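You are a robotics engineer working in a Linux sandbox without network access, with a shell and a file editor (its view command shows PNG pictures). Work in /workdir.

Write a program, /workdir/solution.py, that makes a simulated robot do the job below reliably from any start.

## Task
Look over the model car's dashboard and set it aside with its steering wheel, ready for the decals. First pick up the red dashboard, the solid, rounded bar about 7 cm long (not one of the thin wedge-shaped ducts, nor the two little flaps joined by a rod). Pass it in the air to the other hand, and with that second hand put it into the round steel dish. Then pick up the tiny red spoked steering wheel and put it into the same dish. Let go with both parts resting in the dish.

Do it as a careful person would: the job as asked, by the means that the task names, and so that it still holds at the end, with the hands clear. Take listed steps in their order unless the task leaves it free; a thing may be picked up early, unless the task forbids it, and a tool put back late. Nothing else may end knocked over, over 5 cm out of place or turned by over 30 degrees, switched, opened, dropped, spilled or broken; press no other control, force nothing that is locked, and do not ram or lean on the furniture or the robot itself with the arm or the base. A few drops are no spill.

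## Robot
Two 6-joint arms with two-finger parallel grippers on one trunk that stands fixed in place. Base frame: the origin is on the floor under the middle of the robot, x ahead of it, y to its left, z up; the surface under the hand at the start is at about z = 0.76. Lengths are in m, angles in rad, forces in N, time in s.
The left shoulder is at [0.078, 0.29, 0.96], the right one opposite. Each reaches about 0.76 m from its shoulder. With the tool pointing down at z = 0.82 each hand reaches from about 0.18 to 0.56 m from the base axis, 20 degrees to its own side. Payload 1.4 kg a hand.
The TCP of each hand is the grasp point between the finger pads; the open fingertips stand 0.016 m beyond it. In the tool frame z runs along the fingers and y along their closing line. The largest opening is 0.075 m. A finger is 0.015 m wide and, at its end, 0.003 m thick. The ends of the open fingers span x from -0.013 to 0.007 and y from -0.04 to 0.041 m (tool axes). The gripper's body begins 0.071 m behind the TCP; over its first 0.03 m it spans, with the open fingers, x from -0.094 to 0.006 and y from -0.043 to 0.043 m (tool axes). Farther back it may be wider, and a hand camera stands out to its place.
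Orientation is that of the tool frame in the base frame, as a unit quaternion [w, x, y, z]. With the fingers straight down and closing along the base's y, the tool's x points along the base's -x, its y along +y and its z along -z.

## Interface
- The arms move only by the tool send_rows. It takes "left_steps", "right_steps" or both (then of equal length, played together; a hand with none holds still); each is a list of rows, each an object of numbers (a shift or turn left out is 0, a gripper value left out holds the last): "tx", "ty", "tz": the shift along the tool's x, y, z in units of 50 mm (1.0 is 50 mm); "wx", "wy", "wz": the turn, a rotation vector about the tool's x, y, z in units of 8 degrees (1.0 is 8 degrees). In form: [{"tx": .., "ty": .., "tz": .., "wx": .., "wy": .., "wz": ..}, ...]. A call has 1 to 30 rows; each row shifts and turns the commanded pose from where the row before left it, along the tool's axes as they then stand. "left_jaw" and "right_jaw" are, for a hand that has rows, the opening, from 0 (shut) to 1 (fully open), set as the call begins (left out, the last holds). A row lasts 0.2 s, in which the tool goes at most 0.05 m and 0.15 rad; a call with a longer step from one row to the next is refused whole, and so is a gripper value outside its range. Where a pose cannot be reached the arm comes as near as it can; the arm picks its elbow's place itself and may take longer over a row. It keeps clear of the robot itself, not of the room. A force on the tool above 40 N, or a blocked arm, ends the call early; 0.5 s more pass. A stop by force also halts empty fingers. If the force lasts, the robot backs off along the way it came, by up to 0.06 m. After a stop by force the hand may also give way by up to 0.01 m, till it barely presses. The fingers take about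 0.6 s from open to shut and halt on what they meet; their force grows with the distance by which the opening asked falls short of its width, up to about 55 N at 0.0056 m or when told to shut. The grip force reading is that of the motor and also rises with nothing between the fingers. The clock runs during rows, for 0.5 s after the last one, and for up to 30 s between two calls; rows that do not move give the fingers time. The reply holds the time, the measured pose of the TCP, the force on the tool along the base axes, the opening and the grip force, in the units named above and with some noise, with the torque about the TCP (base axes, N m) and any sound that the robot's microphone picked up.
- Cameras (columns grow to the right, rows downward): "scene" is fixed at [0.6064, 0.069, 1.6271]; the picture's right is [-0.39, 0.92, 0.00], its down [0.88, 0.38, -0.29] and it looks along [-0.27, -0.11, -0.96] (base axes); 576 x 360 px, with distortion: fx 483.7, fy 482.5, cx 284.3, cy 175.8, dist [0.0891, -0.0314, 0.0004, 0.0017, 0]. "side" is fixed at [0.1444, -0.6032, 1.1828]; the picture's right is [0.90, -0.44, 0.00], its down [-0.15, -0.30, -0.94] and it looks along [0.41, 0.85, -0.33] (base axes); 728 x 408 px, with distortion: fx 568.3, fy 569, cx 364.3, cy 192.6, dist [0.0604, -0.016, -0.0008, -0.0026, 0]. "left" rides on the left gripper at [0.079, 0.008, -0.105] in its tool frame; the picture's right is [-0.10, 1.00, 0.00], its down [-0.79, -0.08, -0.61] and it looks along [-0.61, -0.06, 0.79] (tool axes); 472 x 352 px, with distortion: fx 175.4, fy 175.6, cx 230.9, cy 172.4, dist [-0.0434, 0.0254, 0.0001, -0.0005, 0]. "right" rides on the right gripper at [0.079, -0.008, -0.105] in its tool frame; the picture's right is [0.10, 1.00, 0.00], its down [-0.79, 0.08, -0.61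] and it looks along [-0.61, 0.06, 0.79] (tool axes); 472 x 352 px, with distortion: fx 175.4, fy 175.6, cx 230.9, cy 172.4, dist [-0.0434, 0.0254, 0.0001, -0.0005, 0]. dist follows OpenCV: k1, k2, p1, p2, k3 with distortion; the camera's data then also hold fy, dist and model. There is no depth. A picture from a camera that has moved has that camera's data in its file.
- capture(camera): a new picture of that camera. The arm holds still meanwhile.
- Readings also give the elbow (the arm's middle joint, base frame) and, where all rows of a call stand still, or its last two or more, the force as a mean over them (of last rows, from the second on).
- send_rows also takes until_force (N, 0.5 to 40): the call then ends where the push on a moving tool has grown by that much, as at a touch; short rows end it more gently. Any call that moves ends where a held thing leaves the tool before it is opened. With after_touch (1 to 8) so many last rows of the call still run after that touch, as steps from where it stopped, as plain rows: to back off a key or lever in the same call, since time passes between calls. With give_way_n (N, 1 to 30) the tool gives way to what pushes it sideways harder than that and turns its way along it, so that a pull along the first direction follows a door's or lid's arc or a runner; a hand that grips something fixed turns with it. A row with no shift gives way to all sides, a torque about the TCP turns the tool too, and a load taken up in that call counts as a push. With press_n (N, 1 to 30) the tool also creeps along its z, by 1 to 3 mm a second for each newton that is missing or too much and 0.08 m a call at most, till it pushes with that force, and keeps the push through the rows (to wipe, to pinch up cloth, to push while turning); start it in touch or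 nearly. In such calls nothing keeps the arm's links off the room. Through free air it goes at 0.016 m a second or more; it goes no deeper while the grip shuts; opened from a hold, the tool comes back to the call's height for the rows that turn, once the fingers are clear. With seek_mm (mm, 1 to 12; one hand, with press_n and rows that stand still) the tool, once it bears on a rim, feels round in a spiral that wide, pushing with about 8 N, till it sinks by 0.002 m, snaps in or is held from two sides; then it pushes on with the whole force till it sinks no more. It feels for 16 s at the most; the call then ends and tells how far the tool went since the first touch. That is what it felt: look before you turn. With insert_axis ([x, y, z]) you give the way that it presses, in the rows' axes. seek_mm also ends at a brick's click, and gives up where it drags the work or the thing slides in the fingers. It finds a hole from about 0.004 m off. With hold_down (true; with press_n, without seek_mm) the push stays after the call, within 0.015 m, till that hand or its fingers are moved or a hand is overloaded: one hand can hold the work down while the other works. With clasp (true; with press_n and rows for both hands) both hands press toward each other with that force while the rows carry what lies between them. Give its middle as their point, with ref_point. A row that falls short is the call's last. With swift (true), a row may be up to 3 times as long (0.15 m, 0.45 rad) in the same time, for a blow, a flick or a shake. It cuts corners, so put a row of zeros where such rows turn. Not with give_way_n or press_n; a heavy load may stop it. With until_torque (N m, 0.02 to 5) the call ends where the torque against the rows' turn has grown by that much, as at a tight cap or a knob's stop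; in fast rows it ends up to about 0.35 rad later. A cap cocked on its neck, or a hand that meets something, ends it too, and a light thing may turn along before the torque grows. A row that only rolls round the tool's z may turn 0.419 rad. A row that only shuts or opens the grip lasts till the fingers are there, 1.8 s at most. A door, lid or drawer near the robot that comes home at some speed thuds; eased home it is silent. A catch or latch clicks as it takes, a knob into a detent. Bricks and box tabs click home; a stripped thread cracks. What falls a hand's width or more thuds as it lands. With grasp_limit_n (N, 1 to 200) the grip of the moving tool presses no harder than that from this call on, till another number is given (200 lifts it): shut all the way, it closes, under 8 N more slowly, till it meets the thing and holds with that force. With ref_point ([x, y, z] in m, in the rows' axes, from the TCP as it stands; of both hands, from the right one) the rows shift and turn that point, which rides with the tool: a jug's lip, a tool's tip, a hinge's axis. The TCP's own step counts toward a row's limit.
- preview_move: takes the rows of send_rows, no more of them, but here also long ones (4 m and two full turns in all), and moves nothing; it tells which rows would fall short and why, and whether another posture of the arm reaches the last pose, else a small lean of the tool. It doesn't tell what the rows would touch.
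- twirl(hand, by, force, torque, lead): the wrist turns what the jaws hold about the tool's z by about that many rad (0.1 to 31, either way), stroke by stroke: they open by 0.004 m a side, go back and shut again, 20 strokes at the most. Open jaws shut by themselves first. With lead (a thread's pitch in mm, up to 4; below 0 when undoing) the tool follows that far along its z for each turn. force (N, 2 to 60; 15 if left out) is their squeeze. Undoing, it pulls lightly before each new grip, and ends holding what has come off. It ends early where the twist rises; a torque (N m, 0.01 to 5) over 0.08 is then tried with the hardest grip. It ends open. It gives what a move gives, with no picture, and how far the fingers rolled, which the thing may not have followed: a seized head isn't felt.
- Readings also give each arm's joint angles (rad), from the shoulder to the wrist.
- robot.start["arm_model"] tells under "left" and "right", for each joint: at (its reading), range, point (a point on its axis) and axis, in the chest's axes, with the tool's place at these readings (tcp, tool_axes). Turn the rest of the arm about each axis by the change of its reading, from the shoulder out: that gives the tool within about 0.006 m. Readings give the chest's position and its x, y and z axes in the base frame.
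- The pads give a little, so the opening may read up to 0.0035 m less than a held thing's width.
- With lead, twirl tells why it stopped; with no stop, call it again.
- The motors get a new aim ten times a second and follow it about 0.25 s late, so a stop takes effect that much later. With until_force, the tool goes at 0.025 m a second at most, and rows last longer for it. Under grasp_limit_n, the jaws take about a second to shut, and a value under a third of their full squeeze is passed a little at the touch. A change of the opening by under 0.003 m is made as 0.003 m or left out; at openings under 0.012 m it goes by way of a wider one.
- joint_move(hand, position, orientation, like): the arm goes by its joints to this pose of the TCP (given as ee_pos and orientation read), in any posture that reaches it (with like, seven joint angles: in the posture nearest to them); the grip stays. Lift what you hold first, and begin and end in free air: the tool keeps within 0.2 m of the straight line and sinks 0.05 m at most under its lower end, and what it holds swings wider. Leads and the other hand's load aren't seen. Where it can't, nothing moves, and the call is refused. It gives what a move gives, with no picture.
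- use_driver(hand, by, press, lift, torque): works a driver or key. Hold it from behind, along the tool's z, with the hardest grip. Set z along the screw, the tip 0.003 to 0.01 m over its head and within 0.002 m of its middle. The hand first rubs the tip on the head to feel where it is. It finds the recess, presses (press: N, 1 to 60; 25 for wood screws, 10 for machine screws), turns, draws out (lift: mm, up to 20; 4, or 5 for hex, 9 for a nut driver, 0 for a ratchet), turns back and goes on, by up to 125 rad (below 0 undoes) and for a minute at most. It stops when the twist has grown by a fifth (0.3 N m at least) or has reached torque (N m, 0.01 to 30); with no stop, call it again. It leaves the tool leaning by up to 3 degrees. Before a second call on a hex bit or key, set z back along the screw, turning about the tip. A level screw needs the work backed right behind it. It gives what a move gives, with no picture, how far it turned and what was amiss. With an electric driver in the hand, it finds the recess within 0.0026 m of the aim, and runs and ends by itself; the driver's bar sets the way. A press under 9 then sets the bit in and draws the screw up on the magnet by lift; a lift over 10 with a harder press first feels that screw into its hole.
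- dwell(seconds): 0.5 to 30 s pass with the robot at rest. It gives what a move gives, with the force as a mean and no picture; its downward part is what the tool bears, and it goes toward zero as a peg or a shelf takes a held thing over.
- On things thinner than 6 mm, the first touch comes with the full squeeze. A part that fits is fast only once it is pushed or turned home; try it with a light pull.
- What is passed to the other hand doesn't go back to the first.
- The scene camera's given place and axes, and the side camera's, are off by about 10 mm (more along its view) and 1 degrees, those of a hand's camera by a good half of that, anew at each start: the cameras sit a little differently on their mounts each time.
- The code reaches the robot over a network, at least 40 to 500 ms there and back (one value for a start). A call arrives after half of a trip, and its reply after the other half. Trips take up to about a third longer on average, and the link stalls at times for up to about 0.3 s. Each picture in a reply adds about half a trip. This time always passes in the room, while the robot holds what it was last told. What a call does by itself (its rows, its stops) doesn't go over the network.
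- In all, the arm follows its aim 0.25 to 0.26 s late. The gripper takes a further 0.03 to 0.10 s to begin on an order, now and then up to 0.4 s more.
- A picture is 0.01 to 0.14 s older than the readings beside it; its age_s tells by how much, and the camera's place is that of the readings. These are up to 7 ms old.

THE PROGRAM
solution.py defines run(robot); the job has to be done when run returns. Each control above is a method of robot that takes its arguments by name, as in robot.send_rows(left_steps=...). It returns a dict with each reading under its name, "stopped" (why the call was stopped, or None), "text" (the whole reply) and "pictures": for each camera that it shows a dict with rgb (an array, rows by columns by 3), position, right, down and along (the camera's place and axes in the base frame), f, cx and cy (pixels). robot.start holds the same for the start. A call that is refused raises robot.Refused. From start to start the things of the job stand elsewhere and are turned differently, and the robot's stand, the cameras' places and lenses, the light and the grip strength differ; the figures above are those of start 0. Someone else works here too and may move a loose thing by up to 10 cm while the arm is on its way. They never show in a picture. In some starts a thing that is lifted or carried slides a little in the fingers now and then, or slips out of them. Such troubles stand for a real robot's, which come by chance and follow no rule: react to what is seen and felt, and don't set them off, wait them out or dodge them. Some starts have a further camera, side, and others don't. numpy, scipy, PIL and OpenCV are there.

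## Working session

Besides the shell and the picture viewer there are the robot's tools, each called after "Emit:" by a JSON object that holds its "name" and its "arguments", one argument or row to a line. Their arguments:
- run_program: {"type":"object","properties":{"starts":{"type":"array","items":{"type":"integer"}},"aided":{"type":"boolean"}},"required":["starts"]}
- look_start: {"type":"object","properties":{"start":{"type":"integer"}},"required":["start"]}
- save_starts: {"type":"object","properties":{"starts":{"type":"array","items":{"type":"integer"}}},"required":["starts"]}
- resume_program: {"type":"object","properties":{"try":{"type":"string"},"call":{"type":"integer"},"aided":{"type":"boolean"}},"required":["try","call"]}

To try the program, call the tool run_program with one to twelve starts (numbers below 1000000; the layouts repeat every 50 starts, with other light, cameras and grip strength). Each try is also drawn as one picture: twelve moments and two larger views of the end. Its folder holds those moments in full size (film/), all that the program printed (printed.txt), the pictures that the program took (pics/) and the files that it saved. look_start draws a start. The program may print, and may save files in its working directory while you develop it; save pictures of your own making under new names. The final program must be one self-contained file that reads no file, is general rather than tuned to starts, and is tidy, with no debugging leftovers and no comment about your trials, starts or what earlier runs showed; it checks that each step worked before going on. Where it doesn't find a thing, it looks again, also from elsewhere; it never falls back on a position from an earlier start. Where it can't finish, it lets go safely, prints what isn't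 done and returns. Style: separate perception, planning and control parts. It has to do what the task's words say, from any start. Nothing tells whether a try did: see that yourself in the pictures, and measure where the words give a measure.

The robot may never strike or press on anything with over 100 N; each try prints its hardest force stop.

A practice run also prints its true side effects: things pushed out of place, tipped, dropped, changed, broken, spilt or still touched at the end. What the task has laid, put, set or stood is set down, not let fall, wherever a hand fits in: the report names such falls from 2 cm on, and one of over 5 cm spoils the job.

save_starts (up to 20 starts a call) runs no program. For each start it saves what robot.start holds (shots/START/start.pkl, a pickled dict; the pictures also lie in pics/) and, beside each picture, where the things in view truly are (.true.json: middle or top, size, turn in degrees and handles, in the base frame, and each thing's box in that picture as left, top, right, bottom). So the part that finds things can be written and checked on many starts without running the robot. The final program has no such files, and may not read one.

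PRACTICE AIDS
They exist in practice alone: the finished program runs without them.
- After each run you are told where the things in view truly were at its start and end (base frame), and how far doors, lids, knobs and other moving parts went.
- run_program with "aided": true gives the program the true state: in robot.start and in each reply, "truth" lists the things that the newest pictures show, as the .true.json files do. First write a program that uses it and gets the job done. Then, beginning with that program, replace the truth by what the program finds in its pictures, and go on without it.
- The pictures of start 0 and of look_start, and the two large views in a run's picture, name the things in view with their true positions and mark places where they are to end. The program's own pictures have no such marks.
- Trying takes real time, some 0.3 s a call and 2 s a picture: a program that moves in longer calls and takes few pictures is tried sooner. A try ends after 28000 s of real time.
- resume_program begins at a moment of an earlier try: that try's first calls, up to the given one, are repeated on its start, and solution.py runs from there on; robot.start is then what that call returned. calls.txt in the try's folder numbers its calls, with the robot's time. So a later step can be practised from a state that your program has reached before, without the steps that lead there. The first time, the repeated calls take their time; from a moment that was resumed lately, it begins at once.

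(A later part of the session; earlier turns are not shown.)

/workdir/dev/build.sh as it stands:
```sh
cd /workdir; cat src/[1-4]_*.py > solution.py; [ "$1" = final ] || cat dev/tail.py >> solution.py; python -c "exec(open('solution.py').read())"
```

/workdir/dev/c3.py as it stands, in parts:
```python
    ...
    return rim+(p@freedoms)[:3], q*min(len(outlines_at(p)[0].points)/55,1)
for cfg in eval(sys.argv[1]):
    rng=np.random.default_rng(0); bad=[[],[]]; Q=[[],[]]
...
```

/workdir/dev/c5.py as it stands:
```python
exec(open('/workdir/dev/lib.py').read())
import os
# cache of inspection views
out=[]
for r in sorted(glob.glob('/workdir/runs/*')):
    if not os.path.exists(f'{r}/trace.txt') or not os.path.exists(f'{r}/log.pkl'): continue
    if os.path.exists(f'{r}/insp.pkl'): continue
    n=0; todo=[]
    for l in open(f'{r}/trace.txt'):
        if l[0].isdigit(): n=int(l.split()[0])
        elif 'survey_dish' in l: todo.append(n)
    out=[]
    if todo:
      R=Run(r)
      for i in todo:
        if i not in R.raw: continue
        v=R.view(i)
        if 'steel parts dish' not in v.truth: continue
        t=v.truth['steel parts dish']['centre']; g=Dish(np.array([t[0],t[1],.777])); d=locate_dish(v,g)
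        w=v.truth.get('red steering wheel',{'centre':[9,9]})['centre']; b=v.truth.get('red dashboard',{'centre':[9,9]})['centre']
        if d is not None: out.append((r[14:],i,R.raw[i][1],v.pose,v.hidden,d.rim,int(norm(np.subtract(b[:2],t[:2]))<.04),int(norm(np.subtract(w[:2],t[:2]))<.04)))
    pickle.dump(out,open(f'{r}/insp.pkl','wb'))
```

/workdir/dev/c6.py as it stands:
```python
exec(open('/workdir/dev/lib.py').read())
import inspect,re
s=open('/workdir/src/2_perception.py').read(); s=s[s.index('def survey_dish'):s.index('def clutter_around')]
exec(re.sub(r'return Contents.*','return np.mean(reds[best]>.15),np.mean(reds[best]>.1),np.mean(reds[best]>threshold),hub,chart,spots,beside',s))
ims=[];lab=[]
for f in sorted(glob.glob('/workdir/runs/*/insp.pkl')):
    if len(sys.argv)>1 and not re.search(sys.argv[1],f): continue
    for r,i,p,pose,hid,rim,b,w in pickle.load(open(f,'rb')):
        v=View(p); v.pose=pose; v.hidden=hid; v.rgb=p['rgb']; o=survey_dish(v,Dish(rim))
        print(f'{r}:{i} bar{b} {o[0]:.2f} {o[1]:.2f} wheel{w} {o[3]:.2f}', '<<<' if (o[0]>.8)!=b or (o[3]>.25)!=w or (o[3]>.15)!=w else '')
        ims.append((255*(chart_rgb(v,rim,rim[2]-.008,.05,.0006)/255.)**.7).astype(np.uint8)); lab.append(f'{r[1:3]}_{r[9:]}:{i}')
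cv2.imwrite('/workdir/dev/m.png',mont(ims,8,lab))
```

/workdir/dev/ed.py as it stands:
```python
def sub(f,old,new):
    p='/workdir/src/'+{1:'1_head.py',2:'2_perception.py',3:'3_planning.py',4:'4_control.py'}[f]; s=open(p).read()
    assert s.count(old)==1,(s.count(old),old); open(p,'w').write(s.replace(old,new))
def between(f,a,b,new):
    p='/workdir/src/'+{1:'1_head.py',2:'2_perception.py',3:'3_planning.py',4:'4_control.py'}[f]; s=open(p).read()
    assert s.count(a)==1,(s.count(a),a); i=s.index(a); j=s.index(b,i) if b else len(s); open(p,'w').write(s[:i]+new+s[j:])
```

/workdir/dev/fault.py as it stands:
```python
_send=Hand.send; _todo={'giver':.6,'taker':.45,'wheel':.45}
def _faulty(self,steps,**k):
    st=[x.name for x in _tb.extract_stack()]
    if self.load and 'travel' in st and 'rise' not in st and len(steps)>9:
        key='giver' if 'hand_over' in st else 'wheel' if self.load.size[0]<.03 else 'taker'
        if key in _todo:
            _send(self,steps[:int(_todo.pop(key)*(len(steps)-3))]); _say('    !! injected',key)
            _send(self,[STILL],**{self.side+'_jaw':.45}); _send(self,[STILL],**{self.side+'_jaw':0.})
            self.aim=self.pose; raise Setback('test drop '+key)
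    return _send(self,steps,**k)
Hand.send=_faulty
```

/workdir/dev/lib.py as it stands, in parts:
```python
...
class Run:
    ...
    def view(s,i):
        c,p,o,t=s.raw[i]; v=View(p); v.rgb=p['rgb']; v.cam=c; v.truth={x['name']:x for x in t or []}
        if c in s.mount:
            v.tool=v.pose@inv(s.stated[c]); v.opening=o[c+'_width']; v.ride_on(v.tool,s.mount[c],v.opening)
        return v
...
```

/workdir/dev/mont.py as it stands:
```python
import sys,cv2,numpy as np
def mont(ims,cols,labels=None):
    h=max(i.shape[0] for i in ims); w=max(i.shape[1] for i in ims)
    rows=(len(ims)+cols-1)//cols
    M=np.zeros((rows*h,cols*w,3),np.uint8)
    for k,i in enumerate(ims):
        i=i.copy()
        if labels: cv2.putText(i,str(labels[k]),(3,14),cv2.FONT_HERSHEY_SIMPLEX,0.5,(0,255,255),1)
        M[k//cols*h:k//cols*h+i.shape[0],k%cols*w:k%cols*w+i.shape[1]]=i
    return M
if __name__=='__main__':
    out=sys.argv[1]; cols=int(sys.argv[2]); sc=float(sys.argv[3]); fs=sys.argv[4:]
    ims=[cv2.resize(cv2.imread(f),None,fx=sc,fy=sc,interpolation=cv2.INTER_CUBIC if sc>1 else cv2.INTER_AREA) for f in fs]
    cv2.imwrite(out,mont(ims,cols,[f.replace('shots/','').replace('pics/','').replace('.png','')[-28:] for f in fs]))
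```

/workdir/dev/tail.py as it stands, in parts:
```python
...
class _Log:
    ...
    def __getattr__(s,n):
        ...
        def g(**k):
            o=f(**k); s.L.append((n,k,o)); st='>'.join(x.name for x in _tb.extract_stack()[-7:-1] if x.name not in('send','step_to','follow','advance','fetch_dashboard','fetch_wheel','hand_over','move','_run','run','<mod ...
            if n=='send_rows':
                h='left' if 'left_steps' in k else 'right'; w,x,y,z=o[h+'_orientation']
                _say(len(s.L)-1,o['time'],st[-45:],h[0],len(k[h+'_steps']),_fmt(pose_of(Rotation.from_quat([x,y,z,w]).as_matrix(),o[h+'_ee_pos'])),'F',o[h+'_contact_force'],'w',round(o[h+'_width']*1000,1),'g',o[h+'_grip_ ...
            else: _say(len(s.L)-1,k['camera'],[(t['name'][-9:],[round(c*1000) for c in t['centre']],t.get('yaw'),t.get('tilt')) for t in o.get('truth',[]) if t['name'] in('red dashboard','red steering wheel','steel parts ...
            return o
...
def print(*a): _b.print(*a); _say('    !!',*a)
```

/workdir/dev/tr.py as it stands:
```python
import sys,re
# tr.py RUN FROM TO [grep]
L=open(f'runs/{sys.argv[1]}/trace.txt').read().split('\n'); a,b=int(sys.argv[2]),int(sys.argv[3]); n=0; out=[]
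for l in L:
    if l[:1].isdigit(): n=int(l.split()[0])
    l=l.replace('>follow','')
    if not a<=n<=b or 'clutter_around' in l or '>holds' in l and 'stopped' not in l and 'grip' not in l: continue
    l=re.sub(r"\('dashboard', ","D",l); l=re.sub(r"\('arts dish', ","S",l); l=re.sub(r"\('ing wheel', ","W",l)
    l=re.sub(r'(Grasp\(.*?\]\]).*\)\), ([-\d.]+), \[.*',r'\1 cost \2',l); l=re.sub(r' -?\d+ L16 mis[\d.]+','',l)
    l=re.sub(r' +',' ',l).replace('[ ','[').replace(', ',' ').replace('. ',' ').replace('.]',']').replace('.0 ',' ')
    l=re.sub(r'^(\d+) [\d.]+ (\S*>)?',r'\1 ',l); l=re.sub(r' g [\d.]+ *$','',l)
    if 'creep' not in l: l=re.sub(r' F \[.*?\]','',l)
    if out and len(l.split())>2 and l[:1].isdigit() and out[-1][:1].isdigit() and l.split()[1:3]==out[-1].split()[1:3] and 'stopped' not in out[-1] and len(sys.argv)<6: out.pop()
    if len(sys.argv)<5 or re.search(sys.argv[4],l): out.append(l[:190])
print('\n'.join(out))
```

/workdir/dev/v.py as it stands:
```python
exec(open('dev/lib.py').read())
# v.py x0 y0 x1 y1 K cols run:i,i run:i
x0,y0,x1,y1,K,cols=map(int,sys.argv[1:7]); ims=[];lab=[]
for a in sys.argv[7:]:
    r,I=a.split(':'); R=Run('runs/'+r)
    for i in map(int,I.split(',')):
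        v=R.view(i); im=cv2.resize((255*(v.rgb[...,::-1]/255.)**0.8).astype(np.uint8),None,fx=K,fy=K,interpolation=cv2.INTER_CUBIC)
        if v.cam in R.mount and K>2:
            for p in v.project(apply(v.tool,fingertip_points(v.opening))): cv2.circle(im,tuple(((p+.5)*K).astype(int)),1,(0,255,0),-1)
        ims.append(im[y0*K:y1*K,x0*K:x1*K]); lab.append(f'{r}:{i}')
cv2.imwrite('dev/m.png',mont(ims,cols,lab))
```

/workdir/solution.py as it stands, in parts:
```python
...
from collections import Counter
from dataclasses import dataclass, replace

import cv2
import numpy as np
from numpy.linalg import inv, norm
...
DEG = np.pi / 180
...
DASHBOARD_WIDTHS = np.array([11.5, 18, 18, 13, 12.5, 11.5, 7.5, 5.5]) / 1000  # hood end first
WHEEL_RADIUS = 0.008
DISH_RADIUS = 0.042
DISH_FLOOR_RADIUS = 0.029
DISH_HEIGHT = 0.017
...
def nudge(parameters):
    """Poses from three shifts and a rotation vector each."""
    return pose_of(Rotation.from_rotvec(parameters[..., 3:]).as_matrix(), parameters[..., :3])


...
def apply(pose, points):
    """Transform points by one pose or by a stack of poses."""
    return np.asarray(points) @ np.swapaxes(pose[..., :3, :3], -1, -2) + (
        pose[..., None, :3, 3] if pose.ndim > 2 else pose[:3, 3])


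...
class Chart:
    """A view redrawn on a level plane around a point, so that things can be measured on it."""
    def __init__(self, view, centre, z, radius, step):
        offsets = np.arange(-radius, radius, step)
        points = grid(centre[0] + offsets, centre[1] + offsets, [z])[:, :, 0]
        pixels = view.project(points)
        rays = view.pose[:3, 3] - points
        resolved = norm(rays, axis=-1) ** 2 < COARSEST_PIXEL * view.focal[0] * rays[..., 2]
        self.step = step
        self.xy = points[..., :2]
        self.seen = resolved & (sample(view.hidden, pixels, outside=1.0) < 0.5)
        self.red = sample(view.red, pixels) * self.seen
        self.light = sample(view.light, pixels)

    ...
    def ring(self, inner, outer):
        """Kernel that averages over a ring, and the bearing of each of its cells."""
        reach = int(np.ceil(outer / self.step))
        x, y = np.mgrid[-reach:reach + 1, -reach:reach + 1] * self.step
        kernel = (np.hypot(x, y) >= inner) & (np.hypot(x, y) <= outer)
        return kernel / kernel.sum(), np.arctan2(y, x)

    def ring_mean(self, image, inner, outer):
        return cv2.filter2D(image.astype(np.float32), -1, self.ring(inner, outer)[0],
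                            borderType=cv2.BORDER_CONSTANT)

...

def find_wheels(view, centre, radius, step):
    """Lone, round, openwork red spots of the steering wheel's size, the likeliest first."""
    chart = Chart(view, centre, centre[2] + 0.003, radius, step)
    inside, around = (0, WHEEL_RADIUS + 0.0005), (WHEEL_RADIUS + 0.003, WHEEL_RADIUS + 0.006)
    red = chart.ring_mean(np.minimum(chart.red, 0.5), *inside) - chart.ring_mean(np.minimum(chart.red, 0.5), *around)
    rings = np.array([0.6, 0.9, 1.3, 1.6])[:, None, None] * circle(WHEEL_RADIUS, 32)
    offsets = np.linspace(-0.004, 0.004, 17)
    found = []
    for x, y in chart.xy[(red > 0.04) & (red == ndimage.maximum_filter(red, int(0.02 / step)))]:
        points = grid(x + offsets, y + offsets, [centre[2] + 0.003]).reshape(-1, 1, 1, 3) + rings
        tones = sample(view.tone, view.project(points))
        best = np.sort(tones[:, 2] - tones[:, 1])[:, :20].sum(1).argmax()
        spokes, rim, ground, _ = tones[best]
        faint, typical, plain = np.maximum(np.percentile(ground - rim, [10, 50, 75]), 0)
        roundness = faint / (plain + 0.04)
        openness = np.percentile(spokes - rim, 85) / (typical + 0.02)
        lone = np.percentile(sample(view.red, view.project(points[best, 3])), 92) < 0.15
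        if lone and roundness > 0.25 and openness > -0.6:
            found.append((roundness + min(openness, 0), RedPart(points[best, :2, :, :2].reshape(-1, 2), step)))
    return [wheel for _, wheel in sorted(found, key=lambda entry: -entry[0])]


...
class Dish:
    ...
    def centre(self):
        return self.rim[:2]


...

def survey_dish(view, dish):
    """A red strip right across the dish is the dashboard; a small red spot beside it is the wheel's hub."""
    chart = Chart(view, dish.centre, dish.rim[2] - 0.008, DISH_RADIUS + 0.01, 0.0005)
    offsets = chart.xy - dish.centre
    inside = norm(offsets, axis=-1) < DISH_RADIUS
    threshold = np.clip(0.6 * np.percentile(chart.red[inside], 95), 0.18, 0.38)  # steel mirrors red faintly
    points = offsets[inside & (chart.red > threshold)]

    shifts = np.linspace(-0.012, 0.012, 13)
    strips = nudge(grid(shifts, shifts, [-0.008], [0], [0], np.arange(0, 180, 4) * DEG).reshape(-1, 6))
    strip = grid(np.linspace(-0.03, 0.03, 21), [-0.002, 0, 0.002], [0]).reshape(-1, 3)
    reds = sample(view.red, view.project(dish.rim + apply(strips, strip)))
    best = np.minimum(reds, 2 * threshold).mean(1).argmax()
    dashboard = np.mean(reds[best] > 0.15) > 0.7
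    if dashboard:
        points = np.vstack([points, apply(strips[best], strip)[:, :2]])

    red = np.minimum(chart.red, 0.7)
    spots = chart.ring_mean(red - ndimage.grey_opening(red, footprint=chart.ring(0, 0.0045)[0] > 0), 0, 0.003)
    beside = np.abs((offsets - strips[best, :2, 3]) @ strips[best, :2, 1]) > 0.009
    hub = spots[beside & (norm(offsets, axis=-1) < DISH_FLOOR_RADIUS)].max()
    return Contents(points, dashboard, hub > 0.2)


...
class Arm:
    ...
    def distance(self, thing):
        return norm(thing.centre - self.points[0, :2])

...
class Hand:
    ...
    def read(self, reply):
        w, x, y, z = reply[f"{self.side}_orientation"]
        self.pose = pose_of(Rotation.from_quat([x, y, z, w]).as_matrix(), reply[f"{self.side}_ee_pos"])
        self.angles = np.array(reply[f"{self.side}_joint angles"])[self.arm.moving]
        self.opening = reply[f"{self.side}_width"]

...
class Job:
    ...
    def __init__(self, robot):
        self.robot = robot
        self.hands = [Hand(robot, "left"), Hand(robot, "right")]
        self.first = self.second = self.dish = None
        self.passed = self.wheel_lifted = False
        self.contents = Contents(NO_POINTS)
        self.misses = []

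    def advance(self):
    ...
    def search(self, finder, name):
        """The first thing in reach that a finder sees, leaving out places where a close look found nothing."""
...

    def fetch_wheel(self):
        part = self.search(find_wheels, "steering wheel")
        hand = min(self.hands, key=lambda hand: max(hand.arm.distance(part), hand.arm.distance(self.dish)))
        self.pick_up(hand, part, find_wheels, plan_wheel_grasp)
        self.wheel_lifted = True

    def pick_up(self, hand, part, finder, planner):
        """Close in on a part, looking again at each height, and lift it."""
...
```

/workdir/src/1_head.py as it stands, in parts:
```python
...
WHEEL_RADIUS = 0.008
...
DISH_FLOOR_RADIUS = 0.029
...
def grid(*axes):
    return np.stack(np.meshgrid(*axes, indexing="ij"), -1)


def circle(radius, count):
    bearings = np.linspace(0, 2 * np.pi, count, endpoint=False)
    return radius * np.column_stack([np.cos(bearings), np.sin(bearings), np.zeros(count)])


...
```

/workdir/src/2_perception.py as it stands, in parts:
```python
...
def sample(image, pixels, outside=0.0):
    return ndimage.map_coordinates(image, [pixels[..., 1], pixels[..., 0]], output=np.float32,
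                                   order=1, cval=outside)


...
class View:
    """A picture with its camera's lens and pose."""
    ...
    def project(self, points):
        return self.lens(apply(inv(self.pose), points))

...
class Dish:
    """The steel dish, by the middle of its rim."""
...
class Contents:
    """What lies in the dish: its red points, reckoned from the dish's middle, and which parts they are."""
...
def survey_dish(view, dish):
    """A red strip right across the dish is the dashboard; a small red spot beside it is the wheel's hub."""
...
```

```bash
cd /workdir && for i in 231 331 374 417 459; do python dev/tr.py 013_start62 $((i-3)) $((i+2)) _faulty all | cut -c1-70 | tr '\n' ';' | sed 's/_faulty r [0-9]* //g'; echo; done; python dev/tr.py 013_start63 261 267 _faulty all | cut -c1-70| tr '\n' ';' | sed 's/_faulty r [0-9]* //g'; python dev/v.py 190 135 260 180 8 2 013_start62:274,332,232 013_start63:265
```

```text
228 [[518.5 -229.1 775.6] ypr[90 -0 180]] w 37.8;229 [[518.5 -229.1 775.5] ypr[90 -0 180]] w 37.8;230 [[518.5 -228.9 775.2] ypr[90 -0 180]] w 37.8;231 [[517.9 -229 776 ] ypr[90 -0 180]] w 37.8;233 [[517.4 -229.2 775.7] ypr[90 -0 180]] w 16;
328 [[606.3 -178.8 776 ] ypr[-170 31 -180]] w 37.8;329 [[606.3 -178.8 775.9] ypr[-170 31 -180]] w 37.8;330 [[606.3 -179.1 775.8] ypr[-170 31 -180]] w 37.8;331 [[606.5 -178.6 776.4] ypr[-170 31 -180]] w 37.8;333 [[606.8 -176.7 776.1] ypr[-170 31 180]] w 0;
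371 [[606.9 -176.5 776 ] ypr[-170 30 -180]] w 39;372 [[606.9 -176.5 775.9] ypr[-170 30 -180]] w 39;373 [[607 -176.9 775.7] ypr[-170 30 -180]] w 39;374 [[607 -176.6 776.2] ypr[-170 30 -180]] w 39;376 [[608.3 -175.3 776 ] ypr[-170 30 180]] w 0;
414 [[610.9 -173.2 776 ] ypr[-170 31 180]] w 39.4;415 [[610.9 -173.2 775.9] ypr[-170 31 180]] w 39.4;416 [[610.8 -173.2 775.8] ypr[-170 31 180]] w 39;417 [[610.8 -173.2 776.2] ypr[-170 31 180]] w 39.4;419 [[611.7 -171.3 776.1] ypr[-170 31 180]] w 0;
456 [[611.6 -169.4 776.3] ypr[-170 29 -180]] w 39;457 [[611.6 -169.5 776.2] ypr[-170 29 -180]] w 39;458 [[611.6 -169.4 776.1] ypr[-170 30 -180]] w 39;459 [[611.7 -169.6 776.6] ypr[-170 30 -180]] w 39;461 [[611.6 -169.5 776.5] ypr[-170 30 180]] w 0;
261 [[556.9 -62.5 775.2] ypr[-170 25 -180]] w 37.8;262 [[556.8 -62.4 775.1] ypr[-170 25 -180]] w 37.8;263 [[556.8 -62.3 775 ] ypr[-170 25 -180]] w 37.8;264 [[556.8 -62.3 775.3] ypr[-170 25 -180]] w 37.8;266 [[558 -62.4 775.1] ypr[-170 25 -180]] w 15.7;267 [[558 -62.4 775.1] ypr[-170 25 -180]] w 15.7;
```

View /workdir/dev/m.png

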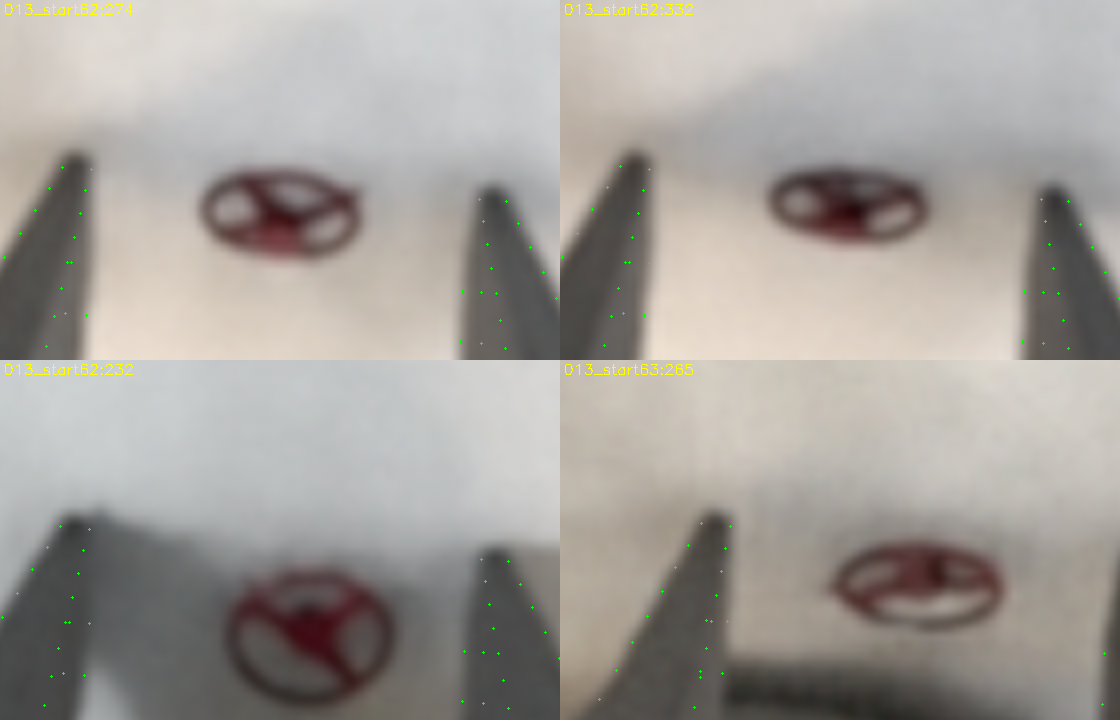

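```bash
cd /workdir && python - <<'E'
exec(open('/workdir/dev/ed.py').read())
sub(1,'''from dataclasses import dataclass, replace
''','''from dataclasses import dataclass, replace
from functools import partial
from itertools import cycle
''')
sub(1,'''WHEEL_RADIUS = 0.008
''','''WHEEL_RADIUS = 0.008
WHEEL_RIM_HEIGHTS = (0.003, 0.0003)  # lying face up, and face down
''')
sub(2,'''def find_wheels(view, centre, radius, step):''','''def find_wheels(view, centre, radius, step, rim_height):''')
sub(2,'''    chart = Chart(view, centre, centre[2] + 0.003, radius, step)
    inside, around''','''    chart = Chart(view, centre, centre[2] + rim_height, radius, step)
    inside, around''')
sub(2,'''[centre[2] + 0.003]).reshape(-1, 1, 1, 3)''','''[centre[2] + rim_height]).reshape(-1, 1, 1, 3)''')
between(4,'    def fetch_wheel(self):','''        self.wheel_lifted = True''','''    def fetch_wheel(self):
        """Which way up the wheel lies does not show, so each new attempt supposes the other."""
        finder = partial(find_wheels, rim_height=next(self.rim_heights))
        part = self.search(finder, "steering wheel")
        hand = min(self.hands, key=lambda hand: max(hand.arm.distance(part), hand.arm.distance(self.dish)))
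        self.pick_up(hand, part, finder, plan_wheel_grasp)
''')
sub(4,'''        self.misses = []
''','''        self.rim_heights = cycle(WHEEL_RIM_HEIGHTS)
        self.misses = []
''')
E
sh dev/build.sh; sed -i "s/_todo={.*}/_todo={'wheel':.4}/" dev/fault.py; cat dev/fault.py >> solution.py; sed -i "s/'send','step_to'/'send','_faulty','step_to'/" dev/tail.py solution.py
```

```text
(no output)
```

Emit:
{"name": "run_program", "arguments": {
  "starts": [62,61,64,66,67],
  "aided": true
}}

```text
start 62: the program ran to its end; ended at 511 s after 256 calls; force stops 0; side effects: none; picture: runs/014_start62/film.png
truly, at the start (base frame, m): red dashboard middle [0.54, 0.059, 0.765], turned -112.0 degrees; steel parts dish middle [0.615, -0.089, 0.768], turned 47.0 degrees; red steering wheel middle [0.521, -0.234, 0.762], turned -31.0 degrees; tweezers leaf middle [0.601, -0.3, 0.763], turned to -0.0 degrees (shut 0.0, open 4.0); steel tweezers middle [0.606, -0.3, 0.764], turned -90.0 degrees; grey sanding stick middle [0.615, 0.4, 0.762], turned -86.0 degrees; turntable button middle [0.361, 0.79, 0.776], slid to -0.0 (shut 0.0, open 0.002)
truly, at the end (base frame, m): red dashboard middle [0.616, -0.09, 0.77], turned -85.0 degrees; steel parts dish middle [0.609, -0.09, 0.768], turned 46.0 degrees; red steering wheel middle [0.596, -0.09, 0.766], turned 144.0 degrees; grey sanding stick middle [0.615, 0.4, 0.762], turned -86.0 degrees; tweezers leaf middle [0.601, -0.3, 0.763], turned to -0.0 degrees (shut 0.0, open 4.0); steel tweezers middle [0.606, -0.3, 0.764], turned -90.0 degrees
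truly, parts that move: tweezers leaf turns from 0 (shut) to 4 (open) degrees: -0 at the start, -0 to -0 on the way, -0 at the end; turntable button slides from 0 (shut) to 2 (open) mm: -0 at the start, -0 to -0 on the way, -0 at the end
Setback: test drop wheel.
Both parts lie in the dish.

start 61: the program ran to its end; ended at 466 s after 201 calls; force stops 0; side effects: none; picture: runs/014_start61/film.png
truly, at the start (base frame, m): red dashboard middle [0.361, 0.225, 0.765], turned 114.0 degrees; steel parts dish middle [0.529, 0.019, 0.768], turned 41.0 degrees; red steering wheel middle [0.412, -0.045, 0.762], turned -22.0 degrees; red cabin tub middle [0.556, 0.152, 0.771], turned -70.0 degrees; steel tweezers middle [0.506, -0.2, 0.764], turned -90.0 degrees; tweezers leaf middle [0.501, -0.2, 0.763], turned to -0.0 degrees (shut 0.0, open 4.0); red car seat middle [0.675, 0.301, 0.771], turned -150.0 degrees; grey sanding stick middle [0.515, 0.5, 0.762], turned -86.0 degrees; small clear bag middle [0.68, 0.088, 0.763]; left-hand red intake duct middle [0.697, 0.265, 0.765], turned -52.0 degrees; red headlamp cover pair middle [0.708, 0.075, 0.761], turned -99.0 degrees; grey brake disc middle [0.718, 0.074, 0.762], turned -110.0 degrees
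truly, at the end (base frame, m): red dashboard middle [0.535, 0.025, 0.773], turned 129.0 degrees; steel parts dish middle [0.531, 0.02, 0.768], turned 42.0 degrees; red steering wheel middle [0.523, 0.006, 0.766], turned 141.0 degrees; grey sanding stick middle [0.515, 0.5, 0.762], turned -86.0 degrees; open kit box middle [0.435, -0.665, 0.784], turned 180.0 degrees; red body shell middle [0.395, -0.711, 0.782], turned -92.0 degrees; clear window piece middle [0.488, -0.639, 0.767], turned -170.0 degrees; tweezers leaf middle [0.501, -0.2, 0.763], turned to -0.0 degrees (shut 0.0, open 4.0); rear silver model wheel middle [0.463, -0.687, 0.767], turned -90.0 degrees; rear model tyre middle [0.463, -0.687, 0.767], turned -90.0 degrees; steel tweezers middle [0.506, -0.2, 0.764], turned -90.0 degrees; front silver model wheel middle [0.505, -0.67, 0.765], turned -90.0 degrees; rear silver model wheel middle [0.501, -0.71, 0.767], turned -90.0 degrees; rear model tyre middle [0.501, -0.71, 0.767], turned -90.0 degrees; kit box lid middle [0.645, -0.382, 0.78], turned 0.0 degrees; red cabin tub middle [0.556, 0.152, 0.771], turned -70.0 degrees
truly, parts that move: tweezers leaf turns from 0 (shut) to 4 (open) degrees: -0 at the start, -0 to -0 on the way, -0 at the end
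Setback: test drop wheel.
Both parts lie in the dish.

start 64: the program ran to its end; ended at 426 s after 200 calls; force stops 0; side effects: none; picture: runs/014_start64/film.png
truly, at the start (base frame, m): red dashboard middle [0.423, 0.021, 0.765], turned 47.0 degrees; steel parts dish middle [0.541, -0.1, 0.768], turned 148.0 degrees; red steering wheel middle [0.407, -0.187, 0.762], turned -23.0 degrees; tweezers leaf middle [0.501, -0.3, 0.763], turned to -0.0 degrees (shut 0.0, open 4.0); steel tweezers middle [0.506, -0.3, 0.764], turned -90.0 degrees; grey sanding stick middle [0.515, 0.4, 0.762], turned -86.0 degrees; kit box lid middle [0.645, -0.482, 0.78], turned 0.0 degrees; turntable button middle [0.261, 0.79, 0.776], slid to -0.0 (shut 0.0, open 0.002); turntable platter middle [0.37, 0.79, 0.789], turned to 0.0 degrees (shut 0.0, open 360.0); display turntable middle [0.359, 0.79, 0.773], turned -90.0 degrees; black chassis pan middle [0.717, -0.155, 0.77], turned -90.0 degrees; red cabin tub middle [0.556, 0.052, 0.771], turned -70.0 degrees
truly, at the end (base frame, m): red dashboard middle [0.545, -0.103, 0.772], turned 113.0 degrees; steel parts dish middle [0.543, -0.104, 0.768], turned 153.0 degrees; red steering wheel middle [0.521, -0.105, 0.766], turned -7.0 degrees; tweezers leaf middle [0.501, -0.3, 0.763], turned to -0.0 degrees (shut 0.0, open 4.0); grey sanding stick middle [0.515, 0.4, 0.762], turned -86.0 degrees; steel tweezers middle [0.506, -0.3, 0.764], turned -90.0 degrees; kit box lid middle [0.645, -0.482, 0.78], turned 0.0 degrees; open kit box middle [0.435, -0.765, 0.784], turned 180.0 degrees; clear window piece middle [0.488, -0.739, 0.767], turned -170.0 degrees; red body shell middle [0.395, -0.811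, 0.782], turned -92.0 degrees
truly, parts that move: tweezers leaf turns from 0 (shut) to 4 (open) degrees: -0 at the start, -0 to -0 on the way, -0 at the end; turntable button slides from 0 (shut) to 2 (open) mm: -0 at the start, -0 to -0 on the way, -0 at the end; turntable platter turns from 0 (shut) to 360 (open) degrees: 0 at the start, 0 to 0 on the way, 0 at the end
Setback: test drop wheel.
Both parts lie in the dish.

start 66: the program ran to its end; ended at 420 s after 203 calls; force stops 0; side effects: none; picture: runs/014_start66/film.png
truly, at the start (base frame, m): red dashboard middle [0.455, 0.162, 0.765], turned 107.0 degrees; steel parts dish middle [0.537, -0.106, 0.768], turned -3.0 degrees; red steering wheel middle [0.359, -0.173, 0.762], turned -35.0 degrees; tweezers leaf middle [0.501, -0.25, 0.763], turned to -0.0 degrees (shut 0.0, open 4.0); steel tweezers middle [0.506, -0.25, 0.764], turned -90.0 degrees; red cabin tub middle [0.556, 0.102, 0.771], turned -70.0 degrees; kit box lid middle [0.645, -0.432, 0.78], turned 0.0 degrees; black chassis pan middle [0.717, -0.105, 0.77], turned -90.0 degrees; grey sanding stick middle [0.515, 0.45, 0.762], turned -86.0 degrees; red car seat middle [0.675, 0.251, 0.771], turned -150.0 degrees; small clear bag middle [0.68, 0.038, 0.763]
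truly, at the end (base frame, m): red dashboard middle [0.538, -0.111, 0.771], turned 95.0 degrees; steel parts dish middle [0.537, -0.108, 0.768], turned -3.0 degrees; red steering wheel middle [0.555, -0.109, 0.766], turned -20.0 degrees; grey sanding stick middle [0.515, 0.45, 0.762], turned -86.0 degrees; tweezers leaf middle [0.501, -0.25, 0.763], turned to -0.0 degrees (shut 0.0, open 4.0); steel tweezers middle [0.506, -0.25, 0.764], turned -90.0 degrees; open kit box middle [0.435, -0.715, 0.784], turned 180.0 degrees; red body shell middle [0.395, -0.761, 0.782], turned -92.0 degrees; clear window piece middle [0.488, -0.689, 0.767], turned -170.0 degrees; rear silver model wheel middle [0.463, -0.737, 0.767], turned -90.0 degrees; rear model tyre middle [0.463, -0.737, 0.767], turned -90.0 degrees; kit box lid middle [0.645, -0.432, 0.78], turned 0.0 degrees; front silver model wheel middle [0.505, -0.72, 0.765], turned -90.0 degrees
truly, parts that move: tweezers leaf turns from 0 (shut) to 4 (open) degrees: -0 at the start, -0 to -0 on the way, -0 at the end
Setback: test drop wheel.
Both parts lie in the dish.

start 67: the program ran to its end; ended at 256 s after 129 calls; force stops 0; side effects: none; picture: runs/014_start67/film.png
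truly, at the start (base frame, m): red dashboard middle [0.487, 0.188, 0.765], turned 179.0 degrees; steel parts dish middle [0.601, -0.061, 0.768], turned -116.0 degrees; red steering wheel middle [0.439, -0.206, 0.762], turned -67.0 degrees; tweezers leaf middle [0.551, -0.2, 0.763], turned to -0.0 degrees (shut 0.0, open 4.0); steel tweezers middle [0.556, -0.2, 0.764], turned -90.0 degrees; grey sanding stick middle [0.565, 0.5, 0.762], turned -86.0 degrees
truly, at the end (base frame, m): red dashboard middle [0.607, -0.063, 0.772], turned 75.0 degrees; steel parts dish middle [0.602, -0.064, 0.768], turned -116.0 degrees; red steering wheel middle [0.517, -0.118, 0.762], turned -19.0 degrees; open kit box middle [0.485, -0.665, 0.784], turned 180.0 degrees; red body shell middle [0.445, -0.711, 0.782], turned -92.0 degrees; clear window piece middle [0.538, -0.639, 0.767], turned -170.0 degrees; tweezers leaf middle [0.551, -0.2, 0.763], turned to -0.0 degrees (shut 0.0, open 4.0); rear silver model wheel middle [0.513, -0.687, 0.767], turned -90.0 degrees; rear model tyre middle [0.513, -0.687, 0.767], turned -90.0 degrees; steel tweezers middle [0.556, -0.2, 0.764], turned -90.0 degrees; front silver model wheel middle [0.555, -0.67, 0.765], turned -90.0 degrees
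truly, parts that move: tweezers leaf turns from 0 (shut) to 4 (open) degrees: -0 at the start, -0 to -0 on the way, -0 at the end
Setback: test drop wheel.
Both parts lie in the dish.
```

```bash
cd /workdir && sh dev/build.sh; python dev/c5.py; python dev/c6.py '01[1-4]' | awk '{print $5,$6,$1,$3}' | sort | awk '($1=="wheel0"&&$2>0.08)||($1=="wheel1"&&$2<0.36)||$4<1'
```

```text
wheel0 0.01 013_start59:123 0.00
wheel0 0.02 013_start59:127 0.00
wheel0 0.02 013_start62:120 0.00
wheel0 0.03 013_start62:124 0.00
wheel0 0.03 013_start62:248 0.98
wheel0 0.03 013_start62:286 0.98
wheel0 0.03 013_start62:345 0.98
wheel0 0.03 013_start62:388 0.98
wheel0 0.03 013_start62:431 0.98
wheel0 0.03 013_start63:123 0.00
wheel0 0.04 013_start60:119 0.00
wheel0 0.04 013_start63:119 0.00
wheel0 0.05 013_start60:115 0.00
wheel0 0.09 012_start53:101 1.00
wheel0 0.10 014_start62:103 1.00
wheel0 0.12 014_start67:93 1.00
wheel0 0.14 011_start17:94 1.00
wheel0 0.15 012_start50:110 1.00
wheel0 0.19 011_start16:112 1.00
wheel0 0.29 014_start67:127 1.00
wheel1 0.27 011_start16:163 0.98
wheel1 0.27 011_start65:166 1.00
wheel1 0.30 012_start55:153 1.00
wheel1 0.31 013_start60:291 1.00
wheel1 0.34 014_start62:254 1.00
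wheel1 0.35 014_start61:199 1.00
```

View /workdir/dev/m.png

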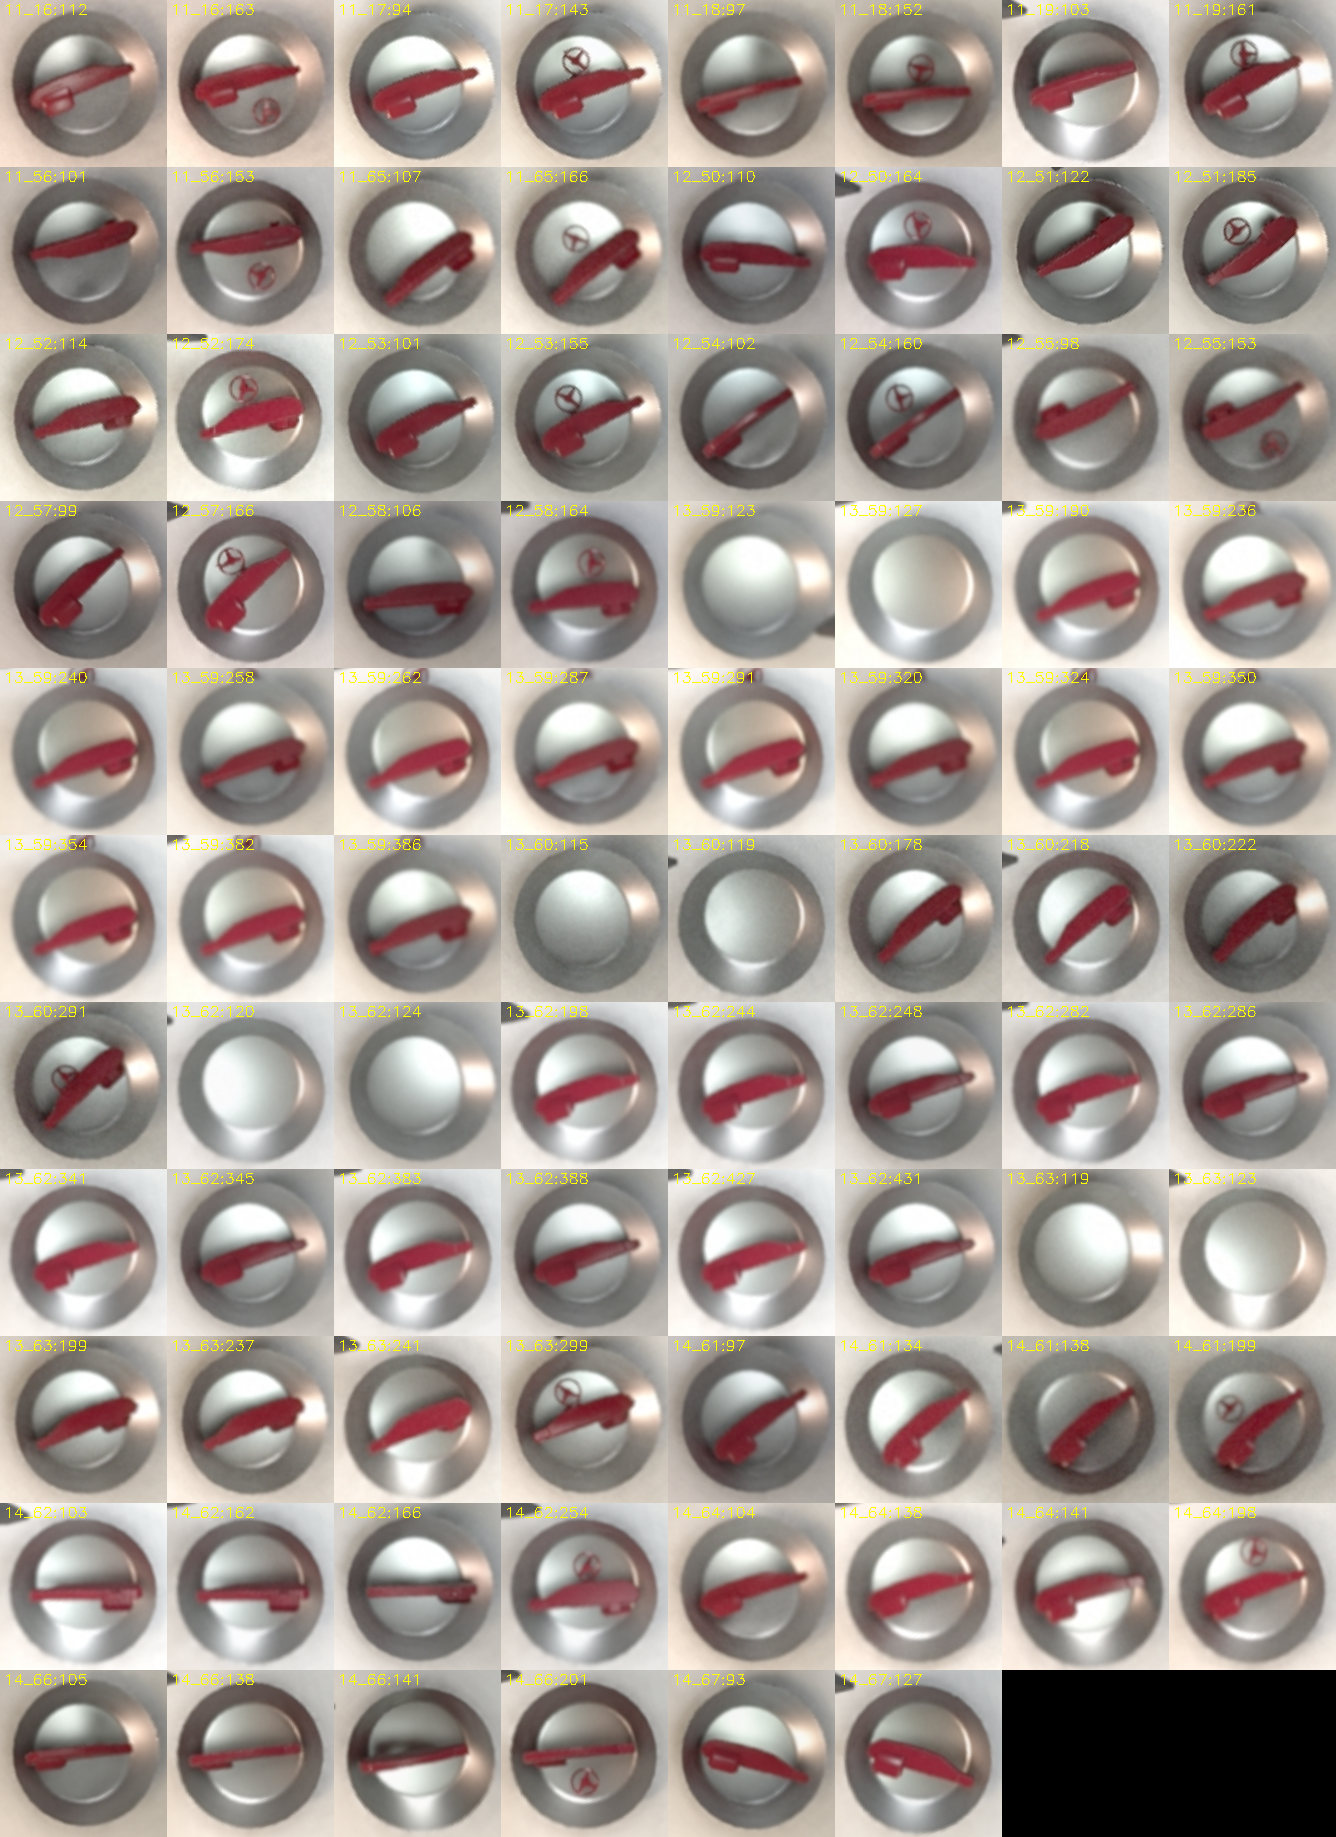

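```bash
cd /workdir && cat > dev/c8.py <<'E'
exec(open('/workdir/dev/lib.py').read())
S=[];W=[];N=[]
for f in sorted(glob.glob('/workdir/runs/*/insp.pkl')):
    for r,i,p,pose,hid,rim,b,w in pickle.load(open(f,'rb')):
        v=View(p); v.pose=pose; v.hidden=hid
        o=np.arange(-.028,.028,.0007); c=grid(o,o,[-.012]).reshape(-1,3); c=c[norm(c[:,:2],axis=1)<.028]+rim
        c=c[sample(v.red,v.project(c))>.12]
        if not len(c): continue
        px=v.project(c[:,None,None]+np.array([.6,.9,1.25])[:,None,None]*circle(WHEEL_RADIUS,32)); s=[]
        for im in(-v.tone,v.red,v.red-v.tone):
            T=sample(im,px); ridge=T[:,1]-np.maximum(T[:,0],T[:,2]); out=T[:,1]-T[:,2]
            s+=[np.percentile(ridge,70,axis=1).max(),np.clip(ridge,0,.1).mean(1).max(),np.minimum(np.percentile(out,35,axis=1),np.percentile(ridge,80,axis=1)).max(),np.percentile(T[:,1]-(T[:,0]+T[:,2])/2,40,axis=1).max()]
        S.append(s);W.append(w);N.append(f'{r}:{i}')
S,W=np.array(S),np.array(W)>0; print(W.sum(),(~W).sum())
for k in range(S.shape[1]): print(k,np.sort(S[W,k])[:7].round(3),np.median(S[W,k]).round(3),'|',np.sort(S[~W,k])[-5:].round(3))
E
python dev/c8.py
```

```text
43 80
0 [0.058 0.071 0.074 0.079 0.093 0.095 0.098] 0.149 | [0.151 0.159 0.169 0.17  0.241]
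1 [0.03  0.034 0.035 0.036 0.038 0.038 0.039] 0.049 | [0.048 0.049 0.05  0.051 0.066]
2 [0.077 0.083 0.091 0.093 0.093 0.095 0.103] 0.16 | [0.16  0.161 0.167 0.181 0.185]
3 [0.079 0.087 0.087 0.091 0.095 0.108 0.114] 0.172 | [0.184 0.185 0.186 0.19  0.204]
4 [0.034 0.039 0.045 0.046 0.048 0.048 0.051] 0.09 | [0.107 0.109 0.124 0.153 0.19 ]
5 [0.024 0.024 0.028 0.029 0.029 0.029 0.029] 0.038 | [0.039 0.04  0.042 0.042 0.055]
6 [0.036 0.039 0.039 0.04  0.046 0.05  0.052] 0.077 | [0.149 0.15  0.155 0.169 0.174]
7 [0.052 0.057 0.064 0.064 0.066 0.071 0.078] 0.119 | [0.194 0.198 0.199 0.205 0.209]
8 [0.073 0.094 0.102 0.113 0.124 0.124 0.139] 0.239 | [0.252 0.264 0.269 0.323 0.393]
9 [0.035 0.035 0.039 0.043 0.043 0.044 0.045] 0.051 | [0.051 0.053 0.053 0.054 0.072]
10 [0.111 0.117 0.123 0.128 0.139 0.147 0.149] 0.242 | [0.302 0.315 0.328 0.332 0.359]
11 [0.14  0.151 0.168 0.174 0.206 0.213 0.214] 0.289 | [0.348 0.356 0.365 0.376 0.398]
```

```bash
cd /workdir && python - <<'E'
s=open('dev/c8.py').read()
s=s.replace("S=[];W=[];N=[]","""S=[];W=[];N=[]
import re
s=open('/workdir/src/2_perception.py').read(); s=s[s.index('def survey_dish'):s.index('def clutter_around')]
exec(re.sub(r'return Contents.*','return chart.xy[beside&(spots>.1)&(norm(offsets,axis=-1)<DISH_FLOOR_RADIUS)]',s))""")
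a=s.index("        o=np.arange"); b=s.index("        if not len")
s=s[:a]+"        c=survey_dish(v,Dish(rim)); c=np.column_stack([c,np.full(len(c),rim[2]-.008)])\n"+s[b:]
s=s.replace("[.6,.9,1.25]","eval(sys.argv[1])")
open('dev/c8.py','w').write(s)
E
python dev/c8.py '[.6,.9,1.25]'; python dev/c8.py '[.68,.92,1.2]' | sed -n '2,5p;10,13p'
```

```text
43 8
0 [-0.     0.01   0.018  0.039  0.047  0.047  0.063] 0.152 | [-0.035 -0.035 -0.024  0.009  0.047]
1 [0.021 0.022 0.023 0.024 0.028 0.03  0.032] 0.05 | [0.007 0.011 0.013 0.018 0.029]
2 [0.029 0.054 0.068 0.072 0.073 0.075 0.08 ] 0.172 | [-0.029 -0.018 -0.014 -0.007  0.011]
3 [0.062 0.063 0.069 0.089 0.096 0.096 0.098] 0.176 | [-0.008 -0.006 -0.002  0.011  0.014]
4 [0.    0.001 0.002 0.003 0.006 0.008 0.012] 0.058 | [-0.008 -0.007 -0.004 -0.003  0.006]
5 [0.011 0.016 0.016 0.018 0.02  0.02  0.021] 0.032 | [0.004 0.006 0.01  0.01  0.022]
6 [0.003 0.006 0.009 0.017 0.018 0.025 0.026] 0.065 | [-0.013 -0.01  -0.007 -0.004 -0.001]
7 [0.002 0.005 0.009 0.014 0.015 0.016 0.023] 0.065 | [-0.015 -0.008 -0.008  0.001  0.001]
8 [0.001 0.006 0.007 0.053 0.054 0.061 0.106] 0.228 | [-0.054 -0.052 -0.047 -0.002  0.004]
9 [0.023 0.025 0.027 0.03  0.031 0.031 0.034] 0.052 | [0.009 0.011 0.014 0.018 0.025]
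10 [0.063 0.078 0.082 0.086 0.093 0.096 0.101] 0.242 | [-0.059 -0.031 -0.03  -0.028  0.039]
11 [0.108 0.124 0.133 0.138 0.148 0.154 0.155] 0.25 | [-0.026 -0.011 -0.009 -0.009  0.01 ]
0 [0.009 0.03  0.037 0.039 0.039 0.043 0.044] 0.135 | [-0.021 -0.02  -0.018  0.006  0.032]
1 [0.017 0.017 0.022 0.028 0.029 0.029 0.03 ] 0.056 | [0.005 0.01  0.011 0.015 0.024]
2 [0.03  0.046 0.054 0.06  0.068 0.071 0.073] 0.152 | [-0.021 -0.014 -0.013 -0.01   0.014]
3 [0.05  0.058 0.082 0.087 0.088 0.089 0.096] 0.166 | [-0.003  0.     0.003  0.006  0.012]
8 [0.014 0.026 0.028 0.036 0.053 0.057 0.058] 0.195 | [-0.042 -0.038 -0.029 -0.001  0.008]
9 [0.025 0.026 0.026 0.027 0.028 0.031 0.033] 0.059 | [0.009 0.009 0.014 0.015 0.022]
10 [0.051 0.059 0.062 0.065 0.073 0.081 0.091] 0.239 | [-0.036 -0.026 -0.021 -0.01   0.027]
11 [0.078 0.093 0.093 0.132 0.148 0.156 0.165] 0.239 | [-0.008 -0.004 -0.002 -0.001  0.019]
```

```bash
cd /workdir && python - <<'E'
exec(open('/workdir/dev/ed.py').read())
between(2,'def survey_dish(view, dish):','''

def clutter_around''','''def shows_wheel(view, chart, region):
    """Whether a region of a chart has a small red spot, the hub, with a thin dark red ring around it."""
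    red = np.minimum(chart.red, 0.7)
    spots = chart.ring_mean(red - ndimage.grey_opening(red, footprint=chart.ring(0, 0.0045)[0] > 0), 0, 0.003)
    hubs = chart.points[region & (spots > 0.1)][:, None]
    inner, rim, outer = (sample(view.red - view.tone, view.project(hubs + circle(scale * WHEEL_RADIUS, 32)))
                         for scale in (0.6, 0.9, 1.25))
    return np.any(np.mean(rim - (inner + outer) / 2 > 0.055, axis=1) > 0.6)


def survey_dish(view, dish):
    """A red strip right across the dish is the dashboard; the wheel is looked for beside it."""
    chart = Chart(view, dish.centre, dish.rim[2] - 0.008, DISH_RADIUS + 0.01, 0.0005)
    offsets = chart.xy - dish.centre
    inside = norm(offsets, axis=-1) < DISH_RADIUS
    threshold = np.clip(0.6 * np.percentile(chart.red[inside], 95), 0.18, 0.38)  # steel mirrors red faintly
    points = offsets[inside & (chart.red > threshold)]

    shifts = np.linspace(-0.012, 0.012, 13)
    strips = nudge(grid(shifts, shifts, [-0.008], [0], [0], np.arange(0, 180, 4) * DEG).reshape(-1, 6))
    strip = grid(np.linspace(-0.03, 0.03, 21), [-0.002, 0, 0.002], [0]).reshape(-1, 3)
    reds = sample(view.red, view.project(dish.rim + apply(strips, strip)))
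    best = np.minimum(reds, 2 * threshold).mean(1).argmax()
    dashboard = np.mean(reds[best] > 0.15) > 0.7
    floor = norm(offsets, axis=-1) < DISH_FLOOR_RADIUS
    if dashboard:
        points = np.vstack([points, apply(strips[best], strip)[:, :2]])
        floor &= np.abs((offsets - strips[best, :2, 3]) @ strips[best, :2, 1]) > 0.009
    return Contents(points, dashboard, shows_wheel(view, chart, floor))
''')
sub(2,'''        self.step = step
        self.xy = points[..., :2]
''','''        self.points, self.xy, self.step = points, points[..., :2], step
''')
E
cat > dev/c6.py <<'E'
exec(open('/workdir/dev/lib.py').read())
n=0
for f in sorted(glob.glob('/workdir/runs/*/insp.pkl')):
    for r,i,p,pose,hid,rim,b,w in pickle.load(open(f,'rb')):
        v=View(p); v.pose=pose; v.hidden=hid; o=survey_dish(v,Dish(rim)); n+=1
        if (o.dashboard,o.wheel)!=(b,w): print(r,i,b,w,o.dashboard,o.wheel)
print(n)
E
python dev/c6.py; sh dev/build.sh final; awk 'length>120{print FILENAME":"FNR": "$0}' src/*.py; python -m pyflakes solution.py; python - <<'E'
import re,collections
s=open('/workdir/solution.py').read(); c=collections.Counter(re.findall(r'\w+',s))
print([n for n in re.findall(r'^\s*(?:def|class) (\w+)|^([A-Z_]+) =',s,re.M) for n in n if n and c[n]<2], [n for n in set(re.findall(r'self\.(\w+)',s)) if len(re.findall(r'\.'+n+r'\b',s))<2])
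E
```

```text
131
src/2_perception.py:127:         return sample(self.view.tone, pixels + span * self.normals) - sample(self.view.tone, pixels - span * self.normals)
src/2_perception.py:148:         return np.abs(sample(self.view.detail, pixels + span * self.normals) - sample(self.view.detail, pixels - span * self.normals))
['run'] ['fetch_wheel', 'faintest', 'hand_over', 'fetch_dashboard', 'inspect_dish', 'overviews', 'spot', 'place', 'take_bar', 'offset', 'smooth', 'lay_in_dish']
python3.13: No module named pyflakes
```

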